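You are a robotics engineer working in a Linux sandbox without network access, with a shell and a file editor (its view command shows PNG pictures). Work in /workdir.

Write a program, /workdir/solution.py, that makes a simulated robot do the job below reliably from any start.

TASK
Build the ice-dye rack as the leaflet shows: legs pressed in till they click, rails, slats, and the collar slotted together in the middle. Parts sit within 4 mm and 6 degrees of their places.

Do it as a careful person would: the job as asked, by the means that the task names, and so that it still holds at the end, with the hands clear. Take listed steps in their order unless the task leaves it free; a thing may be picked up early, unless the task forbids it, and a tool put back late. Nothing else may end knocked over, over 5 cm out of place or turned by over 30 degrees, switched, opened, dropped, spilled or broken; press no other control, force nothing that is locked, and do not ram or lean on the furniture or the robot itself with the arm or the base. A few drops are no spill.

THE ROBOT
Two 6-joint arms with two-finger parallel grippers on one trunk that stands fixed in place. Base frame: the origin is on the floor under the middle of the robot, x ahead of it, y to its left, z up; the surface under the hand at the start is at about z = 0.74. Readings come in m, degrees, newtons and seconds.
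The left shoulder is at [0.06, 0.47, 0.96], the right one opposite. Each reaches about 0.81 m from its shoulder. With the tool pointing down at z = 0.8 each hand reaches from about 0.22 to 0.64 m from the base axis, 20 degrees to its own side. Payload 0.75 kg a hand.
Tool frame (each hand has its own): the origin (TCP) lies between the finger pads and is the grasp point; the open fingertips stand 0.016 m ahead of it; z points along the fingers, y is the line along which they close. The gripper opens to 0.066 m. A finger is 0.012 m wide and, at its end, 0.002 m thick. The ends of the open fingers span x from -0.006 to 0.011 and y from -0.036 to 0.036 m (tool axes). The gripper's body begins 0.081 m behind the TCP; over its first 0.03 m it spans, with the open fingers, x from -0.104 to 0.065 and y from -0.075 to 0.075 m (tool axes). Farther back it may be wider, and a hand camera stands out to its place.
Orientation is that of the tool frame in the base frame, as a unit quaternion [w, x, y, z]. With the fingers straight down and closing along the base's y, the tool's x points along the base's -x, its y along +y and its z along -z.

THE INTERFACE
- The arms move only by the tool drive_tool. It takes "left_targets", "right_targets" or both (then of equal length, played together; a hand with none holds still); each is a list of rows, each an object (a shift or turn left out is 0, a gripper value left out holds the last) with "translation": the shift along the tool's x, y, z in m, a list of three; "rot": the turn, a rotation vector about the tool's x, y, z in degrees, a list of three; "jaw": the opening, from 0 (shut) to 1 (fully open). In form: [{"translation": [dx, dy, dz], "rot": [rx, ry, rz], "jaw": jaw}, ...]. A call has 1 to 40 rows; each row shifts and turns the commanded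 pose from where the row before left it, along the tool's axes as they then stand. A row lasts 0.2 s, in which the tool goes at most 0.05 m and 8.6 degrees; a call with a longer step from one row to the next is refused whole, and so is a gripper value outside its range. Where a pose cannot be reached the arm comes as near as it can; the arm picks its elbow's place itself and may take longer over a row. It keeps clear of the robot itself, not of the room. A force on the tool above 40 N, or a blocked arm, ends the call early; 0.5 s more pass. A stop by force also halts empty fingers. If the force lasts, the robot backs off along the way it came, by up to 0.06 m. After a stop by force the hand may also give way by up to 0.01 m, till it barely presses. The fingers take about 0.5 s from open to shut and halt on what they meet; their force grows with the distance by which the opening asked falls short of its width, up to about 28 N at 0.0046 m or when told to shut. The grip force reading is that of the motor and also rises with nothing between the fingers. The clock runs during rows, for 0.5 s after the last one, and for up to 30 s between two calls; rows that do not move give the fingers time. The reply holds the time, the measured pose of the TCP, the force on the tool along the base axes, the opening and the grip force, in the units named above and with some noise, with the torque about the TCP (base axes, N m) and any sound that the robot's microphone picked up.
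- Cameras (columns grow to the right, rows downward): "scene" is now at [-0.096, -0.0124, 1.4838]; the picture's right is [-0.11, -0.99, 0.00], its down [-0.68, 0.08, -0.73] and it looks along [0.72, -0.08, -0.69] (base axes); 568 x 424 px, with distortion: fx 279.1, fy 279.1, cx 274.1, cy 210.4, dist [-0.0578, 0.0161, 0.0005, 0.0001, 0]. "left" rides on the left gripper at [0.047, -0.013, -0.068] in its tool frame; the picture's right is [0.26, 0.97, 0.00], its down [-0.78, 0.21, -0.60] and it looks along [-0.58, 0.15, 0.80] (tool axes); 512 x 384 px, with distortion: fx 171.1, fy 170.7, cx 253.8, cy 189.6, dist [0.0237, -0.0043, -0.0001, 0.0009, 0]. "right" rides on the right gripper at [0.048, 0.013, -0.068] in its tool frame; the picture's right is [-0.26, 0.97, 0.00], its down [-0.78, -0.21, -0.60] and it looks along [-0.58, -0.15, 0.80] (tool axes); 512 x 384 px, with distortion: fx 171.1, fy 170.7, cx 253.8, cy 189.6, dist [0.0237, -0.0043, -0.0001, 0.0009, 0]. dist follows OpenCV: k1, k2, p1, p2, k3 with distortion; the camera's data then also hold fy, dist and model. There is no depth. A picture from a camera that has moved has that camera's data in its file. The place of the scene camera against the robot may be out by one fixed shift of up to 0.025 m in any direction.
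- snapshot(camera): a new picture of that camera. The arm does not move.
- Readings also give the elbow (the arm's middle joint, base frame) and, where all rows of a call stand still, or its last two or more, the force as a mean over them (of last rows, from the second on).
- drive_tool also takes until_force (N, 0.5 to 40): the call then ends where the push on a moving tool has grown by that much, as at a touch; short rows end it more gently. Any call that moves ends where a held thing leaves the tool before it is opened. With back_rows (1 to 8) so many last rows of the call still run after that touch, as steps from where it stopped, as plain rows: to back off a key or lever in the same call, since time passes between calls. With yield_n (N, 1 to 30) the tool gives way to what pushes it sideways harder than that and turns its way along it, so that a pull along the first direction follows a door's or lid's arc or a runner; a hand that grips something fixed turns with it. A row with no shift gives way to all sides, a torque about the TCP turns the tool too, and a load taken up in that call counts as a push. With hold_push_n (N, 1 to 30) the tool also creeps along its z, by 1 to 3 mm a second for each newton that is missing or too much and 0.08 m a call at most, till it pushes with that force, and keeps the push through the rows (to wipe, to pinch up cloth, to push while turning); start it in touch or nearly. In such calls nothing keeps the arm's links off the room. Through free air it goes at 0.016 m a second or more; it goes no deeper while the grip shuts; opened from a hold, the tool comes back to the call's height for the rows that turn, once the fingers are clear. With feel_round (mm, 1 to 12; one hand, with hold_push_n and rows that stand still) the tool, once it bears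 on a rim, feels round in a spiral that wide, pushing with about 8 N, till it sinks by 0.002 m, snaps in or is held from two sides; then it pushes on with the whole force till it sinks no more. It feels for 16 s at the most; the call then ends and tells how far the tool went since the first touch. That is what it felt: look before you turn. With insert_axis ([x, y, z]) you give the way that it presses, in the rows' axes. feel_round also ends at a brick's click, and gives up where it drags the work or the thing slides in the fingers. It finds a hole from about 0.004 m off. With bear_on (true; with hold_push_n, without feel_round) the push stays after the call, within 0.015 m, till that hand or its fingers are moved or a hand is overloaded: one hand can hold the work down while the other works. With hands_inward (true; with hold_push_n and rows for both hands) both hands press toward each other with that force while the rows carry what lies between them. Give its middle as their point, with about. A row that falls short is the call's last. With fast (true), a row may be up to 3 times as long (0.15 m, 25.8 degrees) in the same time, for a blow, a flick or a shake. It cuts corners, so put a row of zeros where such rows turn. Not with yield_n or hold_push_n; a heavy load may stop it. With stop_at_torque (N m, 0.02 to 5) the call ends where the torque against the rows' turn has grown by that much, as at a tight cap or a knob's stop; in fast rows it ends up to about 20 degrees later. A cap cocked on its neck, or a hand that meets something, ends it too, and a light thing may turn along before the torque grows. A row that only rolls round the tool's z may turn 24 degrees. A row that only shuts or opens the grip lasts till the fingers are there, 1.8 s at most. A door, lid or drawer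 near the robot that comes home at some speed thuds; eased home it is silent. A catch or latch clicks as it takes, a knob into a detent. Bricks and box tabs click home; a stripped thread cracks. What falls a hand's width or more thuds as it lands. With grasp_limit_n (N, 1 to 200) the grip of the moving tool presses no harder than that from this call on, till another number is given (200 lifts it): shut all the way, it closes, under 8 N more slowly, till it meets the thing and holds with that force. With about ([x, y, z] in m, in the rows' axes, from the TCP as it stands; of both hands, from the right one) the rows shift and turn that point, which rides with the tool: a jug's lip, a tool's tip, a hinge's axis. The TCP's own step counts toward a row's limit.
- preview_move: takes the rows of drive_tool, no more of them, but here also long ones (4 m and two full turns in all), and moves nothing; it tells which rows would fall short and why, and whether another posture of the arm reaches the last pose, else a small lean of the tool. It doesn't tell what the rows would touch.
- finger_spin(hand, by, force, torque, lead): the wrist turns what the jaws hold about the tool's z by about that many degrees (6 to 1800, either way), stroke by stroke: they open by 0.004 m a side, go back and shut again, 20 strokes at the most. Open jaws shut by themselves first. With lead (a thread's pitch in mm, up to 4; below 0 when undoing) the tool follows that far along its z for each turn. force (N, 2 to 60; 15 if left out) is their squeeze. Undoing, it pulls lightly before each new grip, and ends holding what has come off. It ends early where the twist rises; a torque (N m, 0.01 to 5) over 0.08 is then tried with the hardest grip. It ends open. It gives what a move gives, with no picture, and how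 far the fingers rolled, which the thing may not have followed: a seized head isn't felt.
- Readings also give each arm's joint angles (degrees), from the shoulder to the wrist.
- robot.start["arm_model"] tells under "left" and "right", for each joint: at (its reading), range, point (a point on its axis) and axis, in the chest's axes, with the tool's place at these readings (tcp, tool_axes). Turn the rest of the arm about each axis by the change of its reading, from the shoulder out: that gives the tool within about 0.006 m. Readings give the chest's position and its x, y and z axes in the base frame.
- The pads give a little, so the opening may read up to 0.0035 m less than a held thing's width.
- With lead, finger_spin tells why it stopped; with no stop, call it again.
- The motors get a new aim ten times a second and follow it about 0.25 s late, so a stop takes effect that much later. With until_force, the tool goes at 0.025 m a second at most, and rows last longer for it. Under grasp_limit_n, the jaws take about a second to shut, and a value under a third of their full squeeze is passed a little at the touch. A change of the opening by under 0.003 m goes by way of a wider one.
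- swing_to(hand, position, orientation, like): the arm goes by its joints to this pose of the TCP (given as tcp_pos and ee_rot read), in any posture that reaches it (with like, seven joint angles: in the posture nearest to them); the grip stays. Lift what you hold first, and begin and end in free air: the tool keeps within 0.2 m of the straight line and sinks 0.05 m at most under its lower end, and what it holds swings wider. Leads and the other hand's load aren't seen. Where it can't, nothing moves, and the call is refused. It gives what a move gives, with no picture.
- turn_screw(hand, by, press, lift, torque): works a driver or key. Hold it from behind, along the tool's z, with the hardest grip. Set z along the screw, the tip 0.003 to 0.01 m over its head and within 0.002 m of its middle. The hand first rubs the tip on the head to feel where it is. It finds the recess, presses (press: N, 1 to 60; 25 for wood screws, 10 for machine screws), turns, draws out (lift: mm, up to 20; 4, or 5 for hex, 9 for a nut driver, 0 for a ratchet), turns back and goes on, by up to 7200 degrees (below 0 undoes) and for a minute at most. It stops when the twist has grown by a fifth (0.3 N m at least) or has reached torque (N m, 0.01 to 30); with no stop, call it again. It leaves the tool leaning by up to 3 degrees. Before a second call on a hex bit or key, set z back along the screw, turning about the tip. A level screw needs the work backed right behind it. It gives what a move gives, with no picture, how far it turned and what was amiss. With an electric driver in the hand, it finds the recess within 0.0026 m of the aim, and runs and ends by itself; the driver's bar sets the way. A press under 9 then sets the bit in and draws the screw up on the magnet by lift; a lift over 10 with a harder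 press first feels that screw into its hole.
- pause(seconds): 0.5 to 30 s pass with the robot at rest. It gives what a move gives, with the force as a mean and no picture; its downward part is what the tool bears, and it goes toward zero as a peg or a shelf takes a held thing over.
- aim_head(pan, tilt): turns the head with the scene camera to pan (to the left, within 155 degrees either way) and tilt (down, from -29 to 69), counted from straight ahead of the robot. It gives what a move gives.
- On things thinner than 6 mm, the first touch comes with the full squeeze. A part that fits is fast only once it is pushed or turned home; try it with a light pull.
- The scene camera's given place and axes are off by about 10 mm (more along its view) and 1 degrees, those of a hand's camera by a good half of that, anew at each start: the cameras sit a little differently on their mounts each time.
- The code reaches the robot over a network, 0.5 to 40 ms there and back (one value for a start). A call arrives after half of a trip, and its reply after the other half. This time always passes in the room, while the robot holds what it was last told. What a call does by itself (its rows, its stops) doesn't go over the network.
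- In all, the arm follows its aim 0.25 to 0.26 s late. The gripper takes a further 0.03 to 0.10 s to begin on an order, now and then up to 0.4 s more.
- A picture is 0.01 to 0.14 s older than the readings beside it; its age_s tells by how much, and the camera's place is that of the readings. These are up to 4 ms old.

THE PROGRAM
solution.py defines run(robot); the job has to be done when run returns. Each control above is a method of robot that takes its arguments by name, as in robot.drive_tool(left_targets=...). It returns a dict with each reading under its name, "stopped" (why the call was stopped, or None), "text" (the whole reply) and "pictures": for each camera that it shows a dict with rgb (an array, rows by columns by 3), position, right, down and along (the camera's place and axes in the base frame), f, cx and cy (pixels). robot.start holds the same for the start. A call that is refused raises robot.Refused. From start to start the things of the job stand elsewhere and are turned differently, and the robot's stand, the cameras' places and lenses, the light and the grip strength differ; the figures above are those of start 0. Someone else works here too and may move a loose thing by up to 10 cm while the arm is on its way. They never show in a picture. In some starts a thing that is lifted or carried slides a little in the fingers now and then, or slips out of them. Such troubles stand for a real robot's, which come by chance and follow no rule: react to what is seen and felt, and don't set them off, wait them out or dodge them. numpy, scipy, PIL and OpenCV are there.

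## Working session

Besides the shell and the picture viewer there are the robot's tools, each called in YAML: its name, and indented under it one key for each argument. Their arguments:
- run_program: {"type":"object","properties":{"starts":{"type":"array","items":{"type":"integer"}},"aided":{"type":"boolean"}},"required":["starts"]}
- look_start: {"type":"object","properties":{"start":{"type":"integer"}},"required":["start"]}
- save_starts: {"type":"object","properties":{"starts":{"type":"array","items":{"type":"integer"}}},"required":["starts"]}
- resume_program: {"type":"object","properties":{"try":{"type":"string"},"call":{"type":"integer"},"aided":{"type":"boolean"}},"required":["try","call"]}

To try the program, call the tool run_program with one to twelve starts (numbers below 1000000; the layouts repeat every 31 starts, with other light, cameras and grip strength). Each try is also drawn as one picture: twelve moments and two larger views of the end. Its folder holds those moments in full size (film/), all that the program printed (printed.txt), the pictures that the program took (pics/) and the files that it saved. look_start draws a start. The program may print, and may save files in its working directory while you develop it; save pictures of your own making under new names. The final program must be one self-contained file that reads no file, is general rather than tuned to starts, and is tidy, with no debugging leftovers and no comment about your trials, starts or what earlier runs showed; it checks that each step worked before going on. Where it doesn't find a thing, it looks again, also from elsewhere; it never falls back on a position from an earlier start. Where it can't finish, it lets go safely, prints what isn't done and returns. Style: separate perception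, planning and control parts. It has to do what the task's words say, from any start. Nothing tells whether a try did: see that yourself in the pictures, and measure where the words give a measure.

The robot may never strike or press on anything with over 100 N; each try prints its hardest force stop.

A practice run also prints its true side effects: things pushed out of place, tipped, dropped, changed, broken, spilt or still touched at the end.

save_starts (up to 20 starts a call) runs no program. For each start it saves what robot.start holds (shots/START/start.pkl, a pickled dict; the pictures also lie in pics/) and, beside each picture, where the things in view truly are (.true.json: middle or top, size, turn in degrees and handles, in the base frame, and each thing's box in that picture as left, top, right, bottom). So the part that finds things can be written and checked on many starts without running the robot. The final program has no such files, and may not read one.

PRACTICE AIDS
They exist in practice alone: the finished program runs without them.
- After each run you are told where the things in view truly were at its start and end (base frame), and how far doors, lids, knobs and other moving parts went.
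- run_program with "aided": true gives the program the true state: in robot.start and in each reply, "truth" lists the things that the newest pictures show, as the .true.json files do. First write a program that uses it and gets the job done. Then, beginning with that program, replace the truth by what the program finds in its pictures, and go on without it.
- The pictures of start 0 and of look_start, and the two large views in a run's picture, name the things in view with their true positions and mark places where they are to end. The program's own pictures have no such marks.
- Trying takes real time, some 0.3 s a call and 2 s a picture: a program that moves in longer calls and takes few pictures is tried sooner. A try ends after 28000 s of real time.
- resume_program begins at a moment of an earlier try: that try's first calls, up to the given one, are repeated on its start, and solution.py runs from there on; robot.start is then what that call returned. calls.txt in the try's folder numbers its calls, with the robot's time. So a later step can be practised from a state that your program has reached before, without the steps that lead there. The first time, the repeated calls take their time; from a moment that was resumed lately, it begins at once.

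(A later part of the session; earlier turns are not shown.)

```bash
s=s.replace('''            elif match.seen > 0.45 and not fixed and part.parent not in HANDS and (close or match.score < 0.3):
''','''            elif match.seen > 0.45 and belief.can_vanish(part) and (close or match.score < 0.3):
''')
s+='''

class Eyes:
    """Takes pictures and works them into the belief."""

    def __init__(self, robot, belief):
        self.robot, self.belief = robot, belief

    def shoot(self, camera):
        return self.robot.snapshot(camera=camera)['pictures'][camera]

    def study(self, camera, data, parts, search=()):
        view = View(self.belief, camera, data)
        if camera in HANDS:
            view.align()
        view.track(parts)
        for kind in search:
            view.detect(kind)
        return view

    def sweep(self, camera, search=()):
        """Refits all that is known, and looks for parts of the kinds named."""
        return self.study(camera, self.shoot(camera), self.belief.parts, search)

    def look(self, hand, *first):
        """A close look: the parts named, then the pan and the nearest others."""
        belief, here = self.belief, self.belief.pose(hand)[:3, 3]
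        others = [p for p in belief.things() if not p.lost and p not in first and p is not belief.pan]
        others.sort(key=lambda p: p.shape.clearance(apply(inv(belief.pose(p)), [here]))[0])
        return self.study(hand, self.shoot(hand), list(first) + [belief.pan] * (belief.pan not in first) + others[:5])
'''
open(p,'w').write(s)

p='src/e_belief.py'; s=open(p).read()
s+='''
    def held(self):
        return next((part for part in self.parts if part.parent in HANDS), None)

    def can_vanish(self, part):
        """Whether a poor match may mean that the part has gone: not so with what is held, clicked in or built upon."""
        if part is self.pan:
            return not any(rail.seat and not rail.lost for rail in self.of_kind('rail'))
        return part is not self.board and part.parent not in HANDS and not (part.kind == 'leg' and part.seat)

    def missing(self):
        """The kinds of which not all parts are known."""
        return [kind for kind, count in COUNTS.items() if sum(not part.lost for part in self.of_kind(kind)) < count]
'''
open(p,'w').write(s)

p='src/a_geom.py'; s=open(p).read()
s=s.replace("import collections\n","import collections\nimport contextlib\n")
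open(p,'w').write(s)
E
cat > src/h_control.py <<'E'


# ======================================================================================
# Control, part 1: soft joints, with friction fed forward and the rest corrected from the readings
# ======================================================================================
FULL_OPENING = 66.0


class Stopped(Exception):
    """The robot ended a move early."""


class Motion:
    """Drives the hands to true poses. Openings are in mm."""
    LAG_MIDDLE = np.array([0, -0.6, 0.1, 0, -0.1, 0]) * DEG
    LAG_SWING = np.array([0.1, 1.4, 0.35, 0.25, 0.25, 0.25]) * DEG
    STIFFNESS = np.array([43, 265, 227, 10.4, 37, 10.4])

    def __init__(self, robot, belief):
        self.robot, self.belief, self.sounds = robot, belief, []
        self.aim = {hand: read_pose(robot.start, hand) for hand in HANDS}
        self.goal = dict(belief.q)
        self.side = {hand: np.zeros(6) for hand in HANDS}
        self.trim = {hand: np.zeros(6) for hand in HANDS}

    def _rows_to(self, hand, extra=0.0):
        """Rows that take the command to where it brings the joints to their goal, and extra beyond."""
        lag = self.LAG_MIDDLE + self.LAG_SWING * self.side[hand] + self.trim[hand]
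        start, end, rows = self.aim[hand], self.belief.arms[hand].forward(self.goal[hand] + lag + extra), []
        span = difference(end, start)
        count = max(1, math.ceil(max(norm(span[:3]) / 0.048, norm(span[3:]) / (8.4 * DEG))))
        for i in range(count):
            reached = blend(start, end, (i + 1) / count)
            step, self.aim[hand] = inv(self.aim[hand]) @ reached, reached
            rows.append({'translation': step[:3, 3].tolist(), 'rot': (rotvec(step[:3, :3]) / DEG).tolist()})
        return rows

    def _rows_along(self, hand, path, pace):
        """Rows through a list of joint readings, at about pace metres a row."""
        arm, rows = self.belief.arms[hand], []
        for q in path:
            poses = [arm.forward(between) for between in np.linspace(self.goal[hand], q, 4)]
            spans = [difference(b, a) for a, b in zip(poses, poses[1:])]
            count = max(1, math.ceil(3 * max(max(norm(s[:3]) / pace, norm(s[3:]) / (7.5 * DEG)) for s in spans)))
            for between in np.linspace(self.goal[hand], q, count + 1)[1:]:
                self.side[hand] = (self.side[hand] + (between - self.goal[hand]) / (0.5 * DEG)).clip(-1, 1)
                self.goal[hand] = between
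                rows += self._rows_to(hand)
        return rows

    def send(self, rows):
        """Plays each hand's rows. After a stop, the command stands where the hand is."""
        count = max(map(len, rows.values()))
        for first in range(0, count, 40):
            targets = {hand + '_targets': (own + [{}] * count)[first:min(count, first + 40)] for hand, own in rows.items()}
            self.reply = reply = self.robot.drive_tool(**targets)
            self.belief.read(reply)
            self.sounds += re.findall(r'\w+', str(reply.get('heard', '')))
            if reply['stopped']:
                for hand in rows:
                    self.aim[hand] = read_pose(reply, hand)
                    self._stand(hand)
                raise Stopped(reply['stopped'])

    def _stand(self, hand):
        self.goal[hand], self.side[hand], self.trim[hand] = self.belief.q[hand], np.zeros(6), np.zeros(6)

    def follow(self, paths, opening=None, rest=1, pace=0.04):
        """Takes one hand or both through lists of joint readings."""
        rows = {hand: self._rows_along(hand, path, pace) + [{}] * rest for hand, path in paths.items()}
        if opening is not None:
            for own in rows.values():
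                own[len(own) // 2] = dict(own[len(own) // 2], jaw=min(1.0, opening / FULL_OPENING))
        self.send(rows)

    def joints(self, hand, T):
        return self.belief.arms[hand].reading_for(T, self.belief.error(hand))

    def line(self, hand, T, opening=None, rest=0, pace=0.015):
        """A straight move."""
        start = self.belief.arms[hand].true_pose(self.goal[hand], self.belief.error(hand))[0]
        count = max(1, math.ceil(norm(T[:3, 3] - start[:3, 3]) / pace))
        self.follow({hand: [self.joints(hand, blend(start, T, (i + 1) / count)) for i in range(count)]}, opening, rest)

    def steer(self, hand, T, gain=0.5, rest=0):
        """A short move that also makes up for what the joints missed of the last one."""
        self.trim[hand] = (self.trim[hand] + gain * (self.goal[hand] - self.belief.q[hand])).clip(-1.2 * DEG, 1.2 * DEG)
        self.line(hand, T, rest=rest)

    def forget_trim(self, hand):
        self.trim[hand] = np.zeros(6)

    def bear(self, hand, force, point):
        """Pushes straight down through a point with about force newtons, until the hand's next move."""
        _, axes, points = self.belief.arms[hand].chain(self.goal[hand] + self.belief.error(hand)[Arm.OFFSETS])
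        self.send({hand: self._rows_to(hand, -force * cross(axes, point - points)[:, 2] / self.STIFFNESS) + [{}]})

    def relax(self, hand):
        """Takes the command back to where the hand is, so that it pushes nothing."""
        self._stand(hand)
        self.send({hand: self._rows_to(hand)})

    def grip(self, hand, opening):
        """Sets the fingers and returns the opening that they reach."""
        self.send({hand: [{'jaw': min(1.0, opening / FULL_OPENING)}]})
        return self.belief.gap[hand] / MM

    def rest(self, hand, rows=1):
        self.send({hand: [{}] * rows})
E
sed -i 's/^import math$/import math\nimport re/' src/a_geom.py
rm src/i_job.py
cat > src/i_skills.py <<'E'


# ======================================================================================
# Control, part 2: taking, handing over, lowering and letting go
# ======================================================================================
def tool_pose(hand, x, y, z, inward=0, pitch=0):
    """A pose on the hand's own side, with the fingers turned inward and pitched forward from straight down."""
    side = 1 if hand == 'left' else -1
    return pose((x, side * y, z), rot(EZ * -side * inward * DEG) @ rot(EY * -pitch * DEG) @ TOOL_DOWN)


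def miss(shape, T, goal):
    """How far the corners of a shape at T lie beside and above their places at goal."""
    offsets = apply(T, shape.corners) - apply(goal, shape.corners)
    return float(np.linalg.norm(offsets[:, :2], axis=1).max()), float(offsets[:, 2].mean())


def differs(A, B, shift, turn):
    """Whether two poses differ by more than so many mm or degrees."""
    change = difference(A, B)
    return norm(change[:3]) > shift * MM or norm(change[3:]) > turn * DEG


class Skills:
    PARKED = (0.40, 0.398, 1.0, 12)
    PUSHES = {'leg': (4, 7, 10, 13, 16, 19), 'rail': (3,), 'slat': (2,), 'long wall': (), 'short wall': (2, 4)}

    def __init__(self, belief, eyes, planner, motion):
        self.belief, self.eyes, self.planner, self.motion = belief, eyes, planner, motion
        self.grasp = None

    # ---- moving --------------------------------------------------------------------
    def travel(self, hand, T, opening=None, rest=1):
        self.motion.forget_trim(hand)
        self.motion.follow({hand: self.planner.route(hand, self.motion.joints(hand, T))}, opening, rest)

    def park(self, *hands):
        for hand in sorted(hands, key=lambda hand: -self.belief.pose(hand)[2, 3]):
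            T = tool_pose(hand, *self.PARKED)
            if differs(self.belief.pose(hand), T, 40, 25):
                self.travel(hand, T, rest=0)

    def visit(self, hand, T):
        """Takes an open hand to a place to look from."""
        self.park(OTHER[hand])
        self.travel(hand, T, FULL_OPENING, rest=2)

    def lift(self, hand, height, pace=0.015):
        self.motion.forget_trim(hand)
        self.motion.line(hand, shifted(self.belief.pose(hand), EZ * height), pace=pace)

    def settle(self, hand, tool, shape, offset, tolerance, tries):
        """Steers until a shape that rides at offset from the tool is where it would be with the tool at tool."""
        for _ in range(tries):
            beside, above = miss(shape, self.belief.pose(hand) @ offset, tool @ offset)
            if beside < tolerance and abs(above) < 2 * MM:
                return
            self.motion.steer(hand, tool)

    def recover(self):
        """After a stop: sees what is still held, frees the other fingers, and lifts low hands clear."""
        belief = self.belief
        self.motion.rest(HANDS[0], 3)
        part = belief.held()
        holder = part.parent if part and self.still_held(part) else None
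        for hand in sorted(HANDS, key=lambda hand: hand == holder):
            if hand != holder:
                self.motion.grip(hand, belief.gap[hand] / MM + 12)
            if belief.pose(hand)[2, 3] < 0.93:
                self.lift(hand, 0.06)

    # ---- taking --------------------------------------------------------------------
    def take(self, part, way):
        """Closes a hand on the part, looking twice on the way. Fails if the part isn't as the plan had it."""
        belief, motion, hand = self.belief, self.motion, way.hand
        planned = belief.pose(part)

        def tool(gap):
            return way.backed_off(belief.pose(part), gap)

        def as_planned():
            self.eyes.look(hand, part)
            return not part.lost and not differs(belief.pose(part), planned, 12, 10)

        wide = next((o for o in (FULL_OPENING, 48) if o > way.opening and self.planner.room(tool(0.06), o, part) > 8 * MM), way.opening)
        self.travel(hand, tool(0.07), wide)
        if not as_planned():
            return False
        motion.line(hand, tool(0.02), way.opening, rest=1)
        if as_planned():
            motion.steer(hand, tool(0.011))
            self.settle(hand, tool(0.011), make_fingers(10), np.eye(4), (way.opening - way.grasp.width) * MM / 4, 3)
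            motion.steer(hand, tool(0.002))
            self.settle(hand, tool(0), make_fingers(10), np.eye(4), 3 * MM, 2)
            if not differs(belief.pose(hand), tool(0), 4.5, 8) and abs(motion.grip(hand, 0) - way.grasp.width + 1.5) < 3.5:
                return True
            motion.grip(hand, way.opening)
            belief.loosen(part, belief.wander(part))
            self.planner.mishaps[part, way.grasp] += 0.7
        motion.forget_trim(hand)
        motion.line(hand, way.backed_off(planned, 0.07))
        return False

    def hold(self, part, way):
        """The closed fingers centre and square the part; along them it stays as it was."""
        belief, grasp = self.belief, way.grasp
        change = difference(inv(belief.pose(way.hand)) @ way.backed_off(belief.pose(part), 0), np.eye(4))
        local = nudged(np.eye(4), change * (1, 0, 1, 0, 1, 0)) @ inv(way.symmetry @ grasp.T)
        arm, unsure = lever(local[:3, 3]), 1 if grasp.start is grasp.T else 2.5
        doubt = spread(np.array([1.0, 0.3, unsure]), np.array([0.8, 1.5 * unsure, 0.8]))
        belief.put(part, local, arm @ doubt @ arm.T, way.hand)
        part.seat = None
        self.grasp = Grasp(inv(local), way.symmetry[:3, :3] @ grasp.approach, grasp.width, slacks=grasp.slacks)

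    def holding(self, part):
        """The held part as a source for the planner."""
        self.grasp.T = self.grasp.start = inv(part.local)
        return [Held(part.parent, self.grasp)]

    def still_held(self, part):
        """Whether the fingers still stand on the part; if not, it counts as lost below the hand."""
        belief = self.belief
        if part.parent in HANDS and belief.gap[part.parent] / MM < self.grasp.width - 5:
            x, y, _ = belief.pose(part)[:3, 3]
            belief.put(part, flat_pose(x, y, BOARD_TOP, 0), spread(20, 5))
            part.lost = True
        return part.parent in HANDS

    def pick_up(self, part, way):
        self.park(OTHER[way.hand])
        if not self.take(part, way):
            return False
        self.hold(part, way)
        self.lift(way.hand, 0.06, pace=0.012)
        return self.still_held(part)

    def hand_over(self, part, plan):
        belief, motion, giver, grasp = self.belief, self.motion, part.parent, self.grasp
        self.travel(giver, plan.meeting @ inv(part.local))
        motion.steer(giver, plan.meeting @ inv(part.local), rest=2)
        belief.loosen(part, 0.1 * belief.wander(part))
        self.eyes.look(giver, part)
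        if self.still_held(part) and self.take(part, plan.taker):
            away = -belief.pose(part)[:3, :3] @ grasp.approach
            self.hold(part, plan.taker)
            motion.grip(giver, grasp.width + grasp.slacks[0][0])
            motion.forget_trim(giver)
            motion.line(giver, shifted(belief.pose(giver), away * 0.06))
            self.park(giver)
        else:
            self.planner.mishaps[part, plan.taker.grasp] += 0.3
            self.park(plan.taker.hand)

    def drag_pan(self, plan):
        """Pinches the pan's rim and slides the pan over the board."""
        belief, motion, pan, hand = self.belief, self.motion, self.belief.pan, plan.pick.hand
        self.park(OTHER[hand])
        if not self.take(pan, plan.pick):
            return
        start, way = belief.pose(hand), (plan.seat.T - belief.pose(pan))[:3, 3] * (1, 1, 0)
        with contextlib.suppress(Stopped):
            motion.line(hand, shifted(start, way + EZ * MM), pace=0.006, rest=1)
        motion.relax(hand)
        belief.shift(pan, shifted(belief.pose(pan), (belief.pose(hand) - start)[:3, 3] * (1, 1, 0)))
        belief.loosen(pan, belief.wander(pan))
        motion.grip(hand, plan.pick.opening)
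        self.lift(hand, 0.09)

    # ---- placing -------------------------------------------------------------------
    def lower(self, part, way, seat, offset):
        """Lines the part up over its seat and lets it down. If it doesn't get home, it is lifted clear again."""
        belief, motion, hand = self.belief, self.motion, way.hand

        def tool(height):
            return nudged(self.planner.goal(seat) @ way.symmetry, offset + np.r_[EZ * height, 0, 0, 0]) @ inv(part.local)

        def height():
            return miss(part.shape, belief.pose(part), self.planner.goal(seat) @ way.symmetry)[1]

        hover = tool(seat.entry + 0.04)
        self.travel(hand, hover)
        belief.loosen(part, 0.1 * belief.wander(part))
        self.eyes.look(hand, belief.pan, part)
        if not self.still_held(part) or belief.pan.lost or differs(tool(seat.entry + 0.04), hover, 25, 8):
            return False
        motion.line(hand, tool(seat.entry + 0.012))
        motion.steer(hand, tool(seat.entry + 0.008), rest=1)
        if seat.base:
            self.eyes.look(hand, belief.pan)
            motion.steer(hand, tool(seat.entry + 0.004))
            self.settle(hand, tool(seat.entry + 0.003), part.shape, part.local, 1.0 * MM, 6)
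        motion.sounds.clear()
        with contextlib.suppress(Stopped):
            self.descend(part, seat, tool, height)
        if not self.still_held(part):
            return False
        if not seat.base or ('snap' in motion.sounds if part.kind == 'leg' else height() < 2.5 * MM):
            return True
        motion.relax(hand)
        self.lift(hand, seat.entry + 0.012 - height(), pace=0.008)
        return False

    def descend(self, part, seat, tool, height):
        """Lets the part down in small steps till it is guided, then home, with a push where that is needed."""
        motion, hand = self.motion, part.parent
        for level in np.arange(seat.entry, seat.guided - 0.001, -0.003):
            motion.steer(hand, tool(level), gain=0.4)
            if height() > level + 3.5 * MM:
                break
        else:
            motion.line(hand, tool(-0.002), pace=0.005, rest=1)
        for force in self.PUSHES[part.kind] if seat.base else ():
            home = 'snap' in motion.sounds if part.kind == 'leg' else height() < 1.2 * MM
            if home or (force > 4 and height() > seat.guided):
                break
            motion.bear(hand, force, self.belief.pose(part)[:3, 3])

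    def release(self, part, way, seat):
        """Lets go, draws the hand up, and looks at what it has left."""
        belief, motion, hand = self.belief, self.motion, way.hand
        motion.relax(hand)
        belief.attach(part, seat.base)
        belief.loosen(part, 0.1 * belief.wander(part))
        belief.loosen(belief.pan, 0.02 * belief.wander(belief.pan))
        motion.grip(hand, way.opening)
        self.lift(hand, 0.06)
        motion.follow({hand: []}, FULL_OPENING, rest=2)
        return self.eyes.look(hand, belief.pan, part)
E
cat > src/j_job.py <<'E'


# ======================================================================================
# The job
# ======================================================================================
class Builder:
    """Does one move at a time, each chosen from what is known to be done so far."""
    SURVEY = [(0.34, 0.30, 0.96, 0, 0), (0.50, 0.31, 0.94, 0, 15), (0.44, 0.08, 0.94, 20, 15)]
    TABLE_POINTS = [(0.32, 0.0), (0.33, -0.3), (0.5, -0.5), (0.68, -0.32), (0.5, -0.25), (0.66, 0.0), (0.48, 0.0),
                    (0.33, 0.3), (0.5, 0.25), (0.68, 0.3), (0.5, 0.45)]
    TOLERANCE = {'rail': 2.5, 'slat': 2.8, 'long wall': 2.2, 'short wall': 2.8}
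    MOVES, SEARCHES = 90, 3

    def __init__(self, robot):
        self.robot, self.belief = robot, Belief(robot.start)
        self.eyes, self.planner, self.motion = Eyes(robot, self.belief), Planner(self.belief), Motion(robot, self.belief)
        self.skills = Skills(self.belief, self.eyes, self.planner, self.motion)
        self.seats = leaflet_seats(self.belief.pan)
        self.rng = np.random.default_rng(0)
        self.surveyed = self.reviewed = self.pan_goal = None
        self.vain_searches = self.pan_moves = 0

    def build(self):
        for _ in range(self.MOVES):
            try:
                if not self.next_move():
                    return
            except Stopped:
                with contextlib.suppress(Stopped):
                    self.skills.recover()

    def next_move(self):
        """Does the next thing that is due. Returns False when nothing is left that can be done."""
        belief, seats = self.belief, self.open_seats()
        step = seats[0].step if seats else None
        doubtful = [part for part in belief.parts if part.seat and not self.in_place(part, 0.5)]
        if not self.surveyed:
            self.survey()
        elif belief.held():
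            return self.put_down(belief.held())
        elif doubtful:
            self.confirm(doubtful[0], doubtful[0].seat)
        elif belief.board.lost or any(part.lost and part.local is not None for part in belief.parts) or belief.pan.lost:
            return self.search()
        elif self.reviewed != (step,) and step != self.seats[0].step:
            self.review(step)
        elif seats:
            return self.arrange_pan() or self.clear_rack(seats[0]) or self.fill([s for s in seats if s.step == step]) or self.rethink()
        else:
            return False
        return True

    def open_seats(self):
        taken = [part.seat for part in self.belief.parts]
        return [seat for seat in self.seats if seat not in taken]

    # ---- finding the parts ---------------------------------------------------------
    def survey(self):
        """A look from the head, then closer ones from both hands, which also show how each arm is off."""
        motion, eyes = self.motion, self.eyes
        self.robot.aim_head(pan=0, tilt=50)
        self.skills.park(*HANDS)
        eyes.sweep('scene', COUNTS)
        for place in self.SURVEY:
            for group in [HANDS] if place[1] > 0.2 else [HANDS[:1], HANDS[1:]]:
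                goals = {hand: tool_pose(hand, *(place if hand in group else Skills.PARKED)) for hand in HANDS}
                motion.follow({hand: [motion.joints(hand, T)] for hand, T in goals.items()}, FULL_OPENING, rest=2)
                for hand, data in [(hand, eyes.shoot(hand)) for hand in group]:
                    eyes.study(hand, data, self.belief.parts, list(COUNTS)[1:])
        self.surveyed = True
        self.search()

    def search(self):
        """Looks for missing parts where they were last seen, from the head, and then all over the table."""
        belief = self.belief
        last_seen = [belief.pose(part)[:3, 3] for part in belief.parts[1:] if part.lost and part.local is not None]
        for point in last_seen + [None] + last_seen + [np.array([x, y, BOARD_TOP]) for x, y in self.TABLE_POINTS]:
            if not belief.missing():
                break
            if point is None:
                self.skills.park(*HANDS)
                self.eyes.sweep('scene', belief.missing())
            else:
                views = list(itertools.islice(self.planner.viewpoints(point, 0.24), 3))
                for hand, T in views and [views[self.rng.integers(len(views)) if self.vain_searches else 0]]:
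                    self.skills.visit(hand, T)
                    self.eyes.sweep(hand, belief.missing())
        for part in belief.parts[2:]:
            if part.lost:
                belief.forget(part)
        self.vain_searches += bool(belief.missing())
        self.reviewed = None
        return not (belief.pan.lost or belief.board.lost) or self.vain_searches < self.SEARCHES

    def rethink(self):
        """With no move at hand, looks at everything afresh and allows for moving the pan again."""
        self.vain_searches += 1
        if self.vain_searches > self.SEARCHES:
            return False
        for part in self.belief.loose(self.open_seats()[0].kind):
            self.belief.loosen(part, self.belief.wander(part))
            self.inspect(part)
        self.pan_moves = 0
        return self.search()

    # ---- checking ------------------------------------------------------------------
    def in_place(self, part, grace=0.0, seat=None):
        """Whether a part is believed to sit in its seat. A leg has clicked, which is proof enough."""
        if part.kind == 'leg':
            return True
        shift, turn = self.planner.off_seat(part, seat or part.seat)
        return not part.lost and shift < (self.TOLERANCE[part.kind] + grace) * MM and turn < 3.5 * DEG

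    def inspect(self, part):
        """Looks at a part from up to three sides, till it shows well."""
        for hand, T in itertools.islice(self.planner.viewpoints(self.belief.pose(part)[:3, 3], 0.2), 3):
            self.skills.visit(hand, T)
            match = self.eyes.sweep(hand).matches.get(part)
            if match and match.good and match.seen > 0.35:
                return

    def confirm(self, part, seat):
        """Takes a second look at a part that seems to be off its seat, and counts it as loose if it is."""
        self.belief.loosen(part, 0.05 * self.belief.wander(part))
        self.inspect(part)
        if self.in_place(part, seat=seat):
            part.seat = seat
        else:
            part.seat = None
            self.belief.attach(part, None)

    def review(self, step):
        """Looks the rack over from two sides before the next step is begun."""
        belief = self.belief
        built = [part for part in belief.parts if part.seat]
        for part in built:
            if part.kind != 'leg':
                belief.loosen(part, 0.01 * belief.wander(part))
        top = max(belief.pose(part)[2, 3] for part in built)
        for hand, T in itertools.islice(self.planner.viewpoints(np.r_[belief.pose(belief.pan)[:2, 3], top], 0.21), 2):
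            self.skills.visit(hand, T)
            self.eyes.sweep(hand)
        self.reviewed = (step,)

    # ---- building ------------------------------------------------------------------
    def arrange_pan(self):
        """Brings the pan within easy reach, first clearing its way. Returns whether that took a move."""
        belief, planner, pan = self.belief, self.planner, self.belief.pan
        if self.pan_moves == 0:
            self.pan_goal = planner.pan_place(self.open_seats())
        self.pan_moves += 1
        if self.pan_goal is not None and self.pan_moves < 12 and differs(belief.pose(pan), self.pan_goal, 14, 180):
            lane = np.vstack([apply(T, pan.shape.corners) for T in (belief.pose(pan), self.pan_goal)])
            for part in planner.in_the_way(self.pan_goal):
                if self.move(planner.aside(part, planner.spots(part), belief.pose(part)[:2, 3], [lane])):
                    return True
            plan = planner.direct(pan, planner.spots(pan), Seat('pan', self.pan_goal))
            if plan.pick:
                self.skills.drag_pan(plan)
                self.inspect(pan)
                return True
        self.pan_goal = None
        return False

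    def clear_rack(self, seat):
        """Sets aside the topmost thing on the rack that isn't due yet. Returns whether there was one."""
        belief, planner = self.belief, self.planner
        early = [part for part in belief.things() if part.seat and part.seat.step > seat.step]
        early += [part for part in belief.loose() if part.kind != seat.kind and planner.over_pan(part)]
        early.sort(key=lambda part: (-belief.pose(part)[2, 3] - 0.01 * (part.kind == 'short wall')))
        return any(self.move(planner.aside(part, planner.spots(part), belief.pose(part)[:2, 3])) for part in early)

    def fill(self, seats):
        """Fills one of the seats: with a part that lies on the rack if there is one, else the farthest seat first."""
        belief, planner = self.belief, self.planner
        loose = belief.loose(seats[0].kind)
        for parts, order in (([part for part in loose if planner.over_pan(part)], 1), (loose, -1)):
            if parts:
                middle = np.mean([belief.pose(part)[:3, 3] for part in parts], 0)
                for seat in sorted(seats, key=lambda seat: order * norm(planner.goal(seat)[:3, 3] - middle)):
                    if self.move(planner.choose(parts, seat)):
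                        return True
        return False

    def move(self, plan):
        """Carries a plan out as far as it goes. Returns False if there is no plan."""
        if plan.pick:
            self.planner.mishaps[plan.part, plan.pick.grasp] += 0.15
            if self.skills.pick_up(plan.part, plan.pick):
                self.deliver(plan.part, plan.seat)
        return bool(plan.pick)

    def deliver(self, part, seat):
        """Takes the held part to a seat, by way of the other hand if need be, and lets go of it there."""
        skills, misses = self.skills, 0
        for _ in range(7):
            plan = self.planner.transfer(part, skills.holding(part), seat) if skills.still_held(part) else NO_PLAN
            if not plan.pick or self.belief.pan.lost and seat.base:
                return
            if plan.taker:
                skills.hand_over(part, plan)
                continue
            offset = self.rng.normal(size=6) * (MM, MM, 0, 0, 0, 0.4 * DEG) * (misses > 1)
            if skills.lower(part, plan.place, seat, offset):
                view = skills.release(part, plan.place, seat)
                return self.accept(part, seat, view.matches.get(part)) if seat.base else None
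            misses += 1

    def accept(self, part, seat, match):
        """Counts a part that was just let go of as seated, if it is seen to be."""
        belief = self.belief
        if part.kind == 'leg' or (match and match.good and self.in_place(part, seat=seat)):
            part.seat, part.lost = seat, False
        else:
            self.confirm(part, seat)
        if part.seat:
            nearest = min(seat.T @ symmetries(part.kind), key=lambda T: norm(difference(T, part.local)[3:]))
            belief.pin(part, belief.pan, nearest, seat.grip())
            self.reviewed = self.reviewed if self.open_seats() else None

    def put_down(self, part):
        """Sets a held part down on a free place."""
        near = self.belief.pose(part)[:2, 3]
        plan = self.planner.aside(part, self.skills.holding(part), near)
        if plan.pick:
            self.deliver(part, plan.seat)
        return bool(plan.pick)

    def finish(self):
        """Lets go, takes the hands clear, and says what isn't done."""
        with contextlib.suppress(Stopped):
            self.skills.park(*HANDS)
        undone = collections.Counter(seat.kind for seat in self.open_seats())
        print('Not done: ' + ', '.join(f'{count} x {kind}' for kind, count in undone.items()) if undone else 'The rack is built.')


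def run(robot):
    builder = Builder(robot)
    with contextlib.suppress(robot.Refused):
        builder.build()
    builder.finish()
E
python3 - <<'E'
p='/workdir/src/z_debug.py'; s=open(p).read()
s=s.replace("Dbg.b.motion.reply['t'] if Dbg.b else 0","Dbg.t").replace("truth=None; calls=[]","truth=None; calls=[]; t=0")
s=s.replace("if isinstance(x,Plan): return 'plan c%.1f %s%s -> %s'%(x.cost,name(x.pick),' HANDOVER' if x.taker else '',name(x.place))","if isinstance(x,Plan): return 'plan c%.1f %s %s%s -> %s %s'%(x.cost,name(x.part),name(x.pick),' HANDOVER' if x.taker else '',name(x.place),name(x.seat))\n    if isinstance(x,(View,Match)): return ''")
s=s.replace("return '%s[site %s lean %.0f open %.0f c%.1f]'%(x.hand[0],G[:3,3]*1000,","return '%s[site %s%s lean %.0f open %.0f c%.1f]'%(x.hand[0],G[:3,3]*1000,'' if x.grasp.start is G else ' askew',")
a=s.index("for fn in 'fill pick_up"); b=s.index("traced(Motion,'grip',True)")
s=s[:a]+"""for fn in 'survey search rethink inspect confirm review move deliver put_down finish'.split(): traced(Builder,fn)
for fn in 'recover take hand_over drag_pan lower release'.split(): traced(Skills,fn)
traced(Planner,'pan_place',True)
_accept=Builder.accept
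def accept(self,part,seat,match):
    own=difference(self.belief.pose(part),self.belief.pose(seat.base)@seat.T); R=self.belief.pose(seat.base)[:3,:3]
    sh,tn=self.planner.off_seat(part,seat); say('ACCEPT?',name(part),R.T@own[:3]*1000,'%.1f mm %.1f deg'%(sh*1000,tn/DEG)); _accept(self,part,seat,match)
Builder.accept=accept
_descend=Skills.descend
def descend(self,part,seat,tool,height):
    try: _descend(self,part,seat,tool,height)
    finally: say('DESCENDED h %.1f'%(height()*1000),self.motion.sounds)
Skills.descend=descend
_bear=Motion.bear
def bear(self,hand,force,point):
    a=self.belief.pose(hand); _bear(self,hand,force,point); say('bear',force,'moved',difference(self.belief.pose(hand),a)[:3]*1000,'F',np.array(self.reply[hand+'_ft_force']))
Motion.bear=bear
_finish=Builder.finish
def finish(self):
    _finish(self); dump()
    for p in self.belief.parts:
        if p.seat: say('END',name(p),name(p.seat),(p.local-p.seat.T)[:3,3]*1000)
Builder.finish=finish
"""+s[b:]
s=s.replace("Builder.shoot","Eyes.shoot").replace("Builder.study","Eyes.study")
a=s.index("_send=Motion.send"); b=s.index("_steer=Motion.steer")
s=s[:a]+"""_send=Motion.send
def send(self,rows):
    try: _send(self,rows)
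    finally:
        rep=self.reply; Dbg.t=rep['t']
        Dbg.calls.append({k:v for k,v in rep.items() if k not in('truth','pictures','text')}|{'aim':dict(self.aim),'goal':dict(self.goal),'rows':{h:len(x) for h,x in rows.items()}})
        if rep['stopped']: say('STOPPED',rep['stopped'])
        if rep.get('heard'): say('SOUND',repr(rep['heard']))
Motion.send=send
"""+s[b:]
open(p,'w').write(s)

p='/workdir/tmp/p1.py'; s=open(p).read()
s=s.replace("R=rot(EZ*(yaw+(kind=='slat')*math.pi/2))","R=rot(EZ*(yaw+(kind=='slat' or (kind=='leg' and tilt>45))*math.pi/2))")
a=s.index("            src={p:pl.spots"); b=s.index("            if not plan.pick: out.append('FAIL")
s=s[:a]+"            plan=pl.choose(loose,seat); p=plan.part; src={p:pl.spots(p) for p in loose}\n"+s[b:]
s=s.replace("def show(p,k): return '%s%s%s%.1f'%(k[:2],p.pick.hand[0],","def show(p,k): return '%s%s%s%.1f'%(k[:2]+('~' if p.pick.grasp.start is not p.pick.grasp.T else '^' if len(p.pick.grasp.slacks)==1 else ''),p.pick.hand[0],")
open(p,'w').write(s)
E
cd /workdir; ./mk.sh src/z_debug.py && (timeout 280 python3 tmp/p1.py 0 1 2 3 4 5 6 7 & timeout 280 python3 tmp/p1.py 8 9 10 11 12 13 14 15; wait)
```

```text
0 board[500.  15.] pan[485. -26.] move[0. 0.] lel:0.8 lel:0.1 ler:0.3 ler:0.0 ral:1.7 ral:0.2 sll>H3.2 sll:0.2 sll:0.9 sll:1.4 sll:3.2 lor:1.0 lor:0.1 shr:0.1 FAIL-short wall[(array([ 708., -293.]), [np.int64(0), np.int64(0)])] | 0+1s
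8 board[450. -35.] pan[477. -35.] move[-100.   15.] Arar>R1.4 drag1.4 ler:0.1 ler:0.5 ler:0.1 ler>H4.2 rar:0.3 ral:0.1 sll:1.4 sll:0.9 sll:0.4 sll:0.4 sll:0.4 lor:0.1 lor:0.2 shr:0.5 shr:2.1 | 1+2s
1 board[ 500. -135.] pan[ 527. -135.] move[-60.   0.] Aler>R0.2 drag1.4 ler:0.0 ler:0.3 ler:0.0 ler:0.1 rar:0.3 ral:0.8 sll>H3.2 sll>H3.3 sll>H3.4 sll>H3.7 sll:2.6 lor:0.1 lor:0.0 shr:0.1 shr:0.0 | 0+2s
9 board[ 450. -135.] pan[ 477. -135.] move[0. 0.] ler:0.3 ler:0.1 ler:0.0 ler:0.0 rar:0.3 rar:0.5 sll>H3.2 sll>H3.5 sll>H3.5 sll>H3.8 sll:2.6 lor:0.1 lor:0.1 shr:0.1 shr:0.0 | 1+2s
10 board[500.  15.] pan[439. -35.] move[0. 0.] ler:0.1 ler:0.0 ler:0.8 lel:0.9 rar:1.4 ral:0.2 sll:0.1 sll:0.5 sll:0.8 sll:1.1 sll:1.5 lor:0.3 lor:0.1 shr:0.0 shr:1.7 | 0+1s
2 board[500.  65.] pan[469.  48.] move[0. 0.] ler:0.3 ler:0.0 FAIL-leg[(array([664., -68.]), [np.int64(0), np.int64(0)]), (array([ 709., -244.]), [np.int64(0), np.int64(3)])] FAIL-leg[(array([664., -68.]), [np.int64(0), np.int64(0)]), (array([ 709., -244.]), [np.int64(0), np.int64(3)])] ral:0.5 ral:0.0 sll:0.0 sll:0.8 sll:0.6 sll:1.8 sl~l:3.0 lor>H3.1 lor:0.4 shr:0.3 shr>R3.2 shl:1.0 | 0+4s
11 board[450. -35.] pan[478. -35.] move[-100.    0.] Aler>R0.6 drag1.4 ler:0.1 ler:0.3 ler:0.0 ler:0.0 ral:0.4 ral:1.2 sll>H3.2 sll:1.2 sll:0.6 sll:0.4 sll:0.4 lor:0.1 lor:0.1 shr:0.4 FAIL-short wall[(array([ 657., -340.]), [np.int64(0), np.int64(0)])] | 1+2s
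3 board[450. -35.] pan[477. -35.] move[-100.    0.] Alor>R1.2 Aler>R0.5 drag1.4 ler:0.1 ler:0.4 ler:0.0 FAIL-leg[(array([ 716., -285.]), [np.int64(0), np.int64(4)])] ral:0.4 ral:0.2 sll>H3.2 sll:1.2 sll:0.5 sll:0.4 sll:0.3 lor:0.1 lor:0.1 shr:0.4 shr:0.0 | 1+1s
12 board[500. -35.] pan[527. -35.] move[-100.    0.] Ashr>R0.6 drag1.5 ler:0.2 ler:0.9 ler:0.0 ler:0.4 ral:0.7 ral:0.2 sll>H3.1 sll:2.1 sll:1.1 sll:0.5 sll:0.4 lor:0.2 lor:0.1 shr:0.6 shr:0.0 | 0+1s
4 board[500.  15.] pan[551. -12.] move[-120.   30.] Aler>R0.2 drag1.5 ler:0.3 lel:1.4 ler:0.1 ler:0.0 ral:0.3 ral:0.0 sll:1.5 sll:0.8 sll:0.4 sll:0.4 sll:0.3 lor:0.5 lor:0.2 shr:2.7 shr:0.1 | 0+1s
13 board[450. -85.] pan[ 464. -116.] move[-40.  60.] Aler>R0.4 drag1.6 ler:0.4 ler:0.1 ler:0.1 ler:0.0 rar:0.8 ral:0.2 sll:0.1 sll:0.5 sll:0.7 sll:1.2 sll:2.2 lor:0.2 lor:0.1 shr:0.0 sh^r>H6.5 | 0+1s
5 board[450. -35.] pan[464. -46.] move[-60.   0.] Alor>R1.1 drag1.6 lel:0.2 ler:0.4 ler:0.0 FAIL-leg[(array([ 658., -344.]), [np.int64(0), np.int64(8)])] ral:0.9 ral:0.2 sll:1.5 sll:0.9 sll:0.7 sll:0.4 sll:0.4 lor:0.0 lor:0.2 shr:0.7 shr:0.0 | 0+1s
14 board[450. -35.] pan[408. -61.] move[0. 0.] ler:0.1 ler:0.3 ler:0.0 ler:0.0 ral:1.0 ral:0.2 sll:0.1 sll:0.6 sll>H3.7 sll:0.8 sll:2.1 lor:0.2 lor:0.2 shr:0.0 sh~r:1.4 | 0+1s
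6 board[ 500. -135.] pan[ 528. -135.] move[-80.   0.] drag1.4 ler:0.3 ler:0.0 ler:0.0 ler:0.0 rar:0.5 ral:0.6 sll>H3.2 sll>H3.4 sll>H3.5 sll>R3.1 slr:0.8 FAIL-slat[(array([657., -71.]), [np.int64(0), np.int64(8)])] lor:0.1 lor:0.0 shr:0.1 sh~r:1.6 | 0+2s
7 board[500.  15.] pan[516.  -4.] move[-80.  15.] Arar>R0.9 drag1.5 ler:0.3 lel:0.8 ler:0.0 ler:0.1 rar:0.1 ral:0.6 sll:1.7 sll:1.0 sll:0.5 sll:0.5 sll:0.3 lor:0.5 lor:0.1 shr:2.1 sh~r:2.1 | 0+1s
15 board[500. -85.] pan[528. -85.] move[-100.  -15.] Aler>R0.2 drag1.4 ler:0.3 ler:0.1 ler:0.0 ler:0.1 ral:1.4 ral:0.3 slr:1.6 sll>H3.7 sll>H3.9 sll:3.0 sll:0.9 lor:0.4 lor:0.0 shr:0.1 sh~r:1.4 | 0+2s
```

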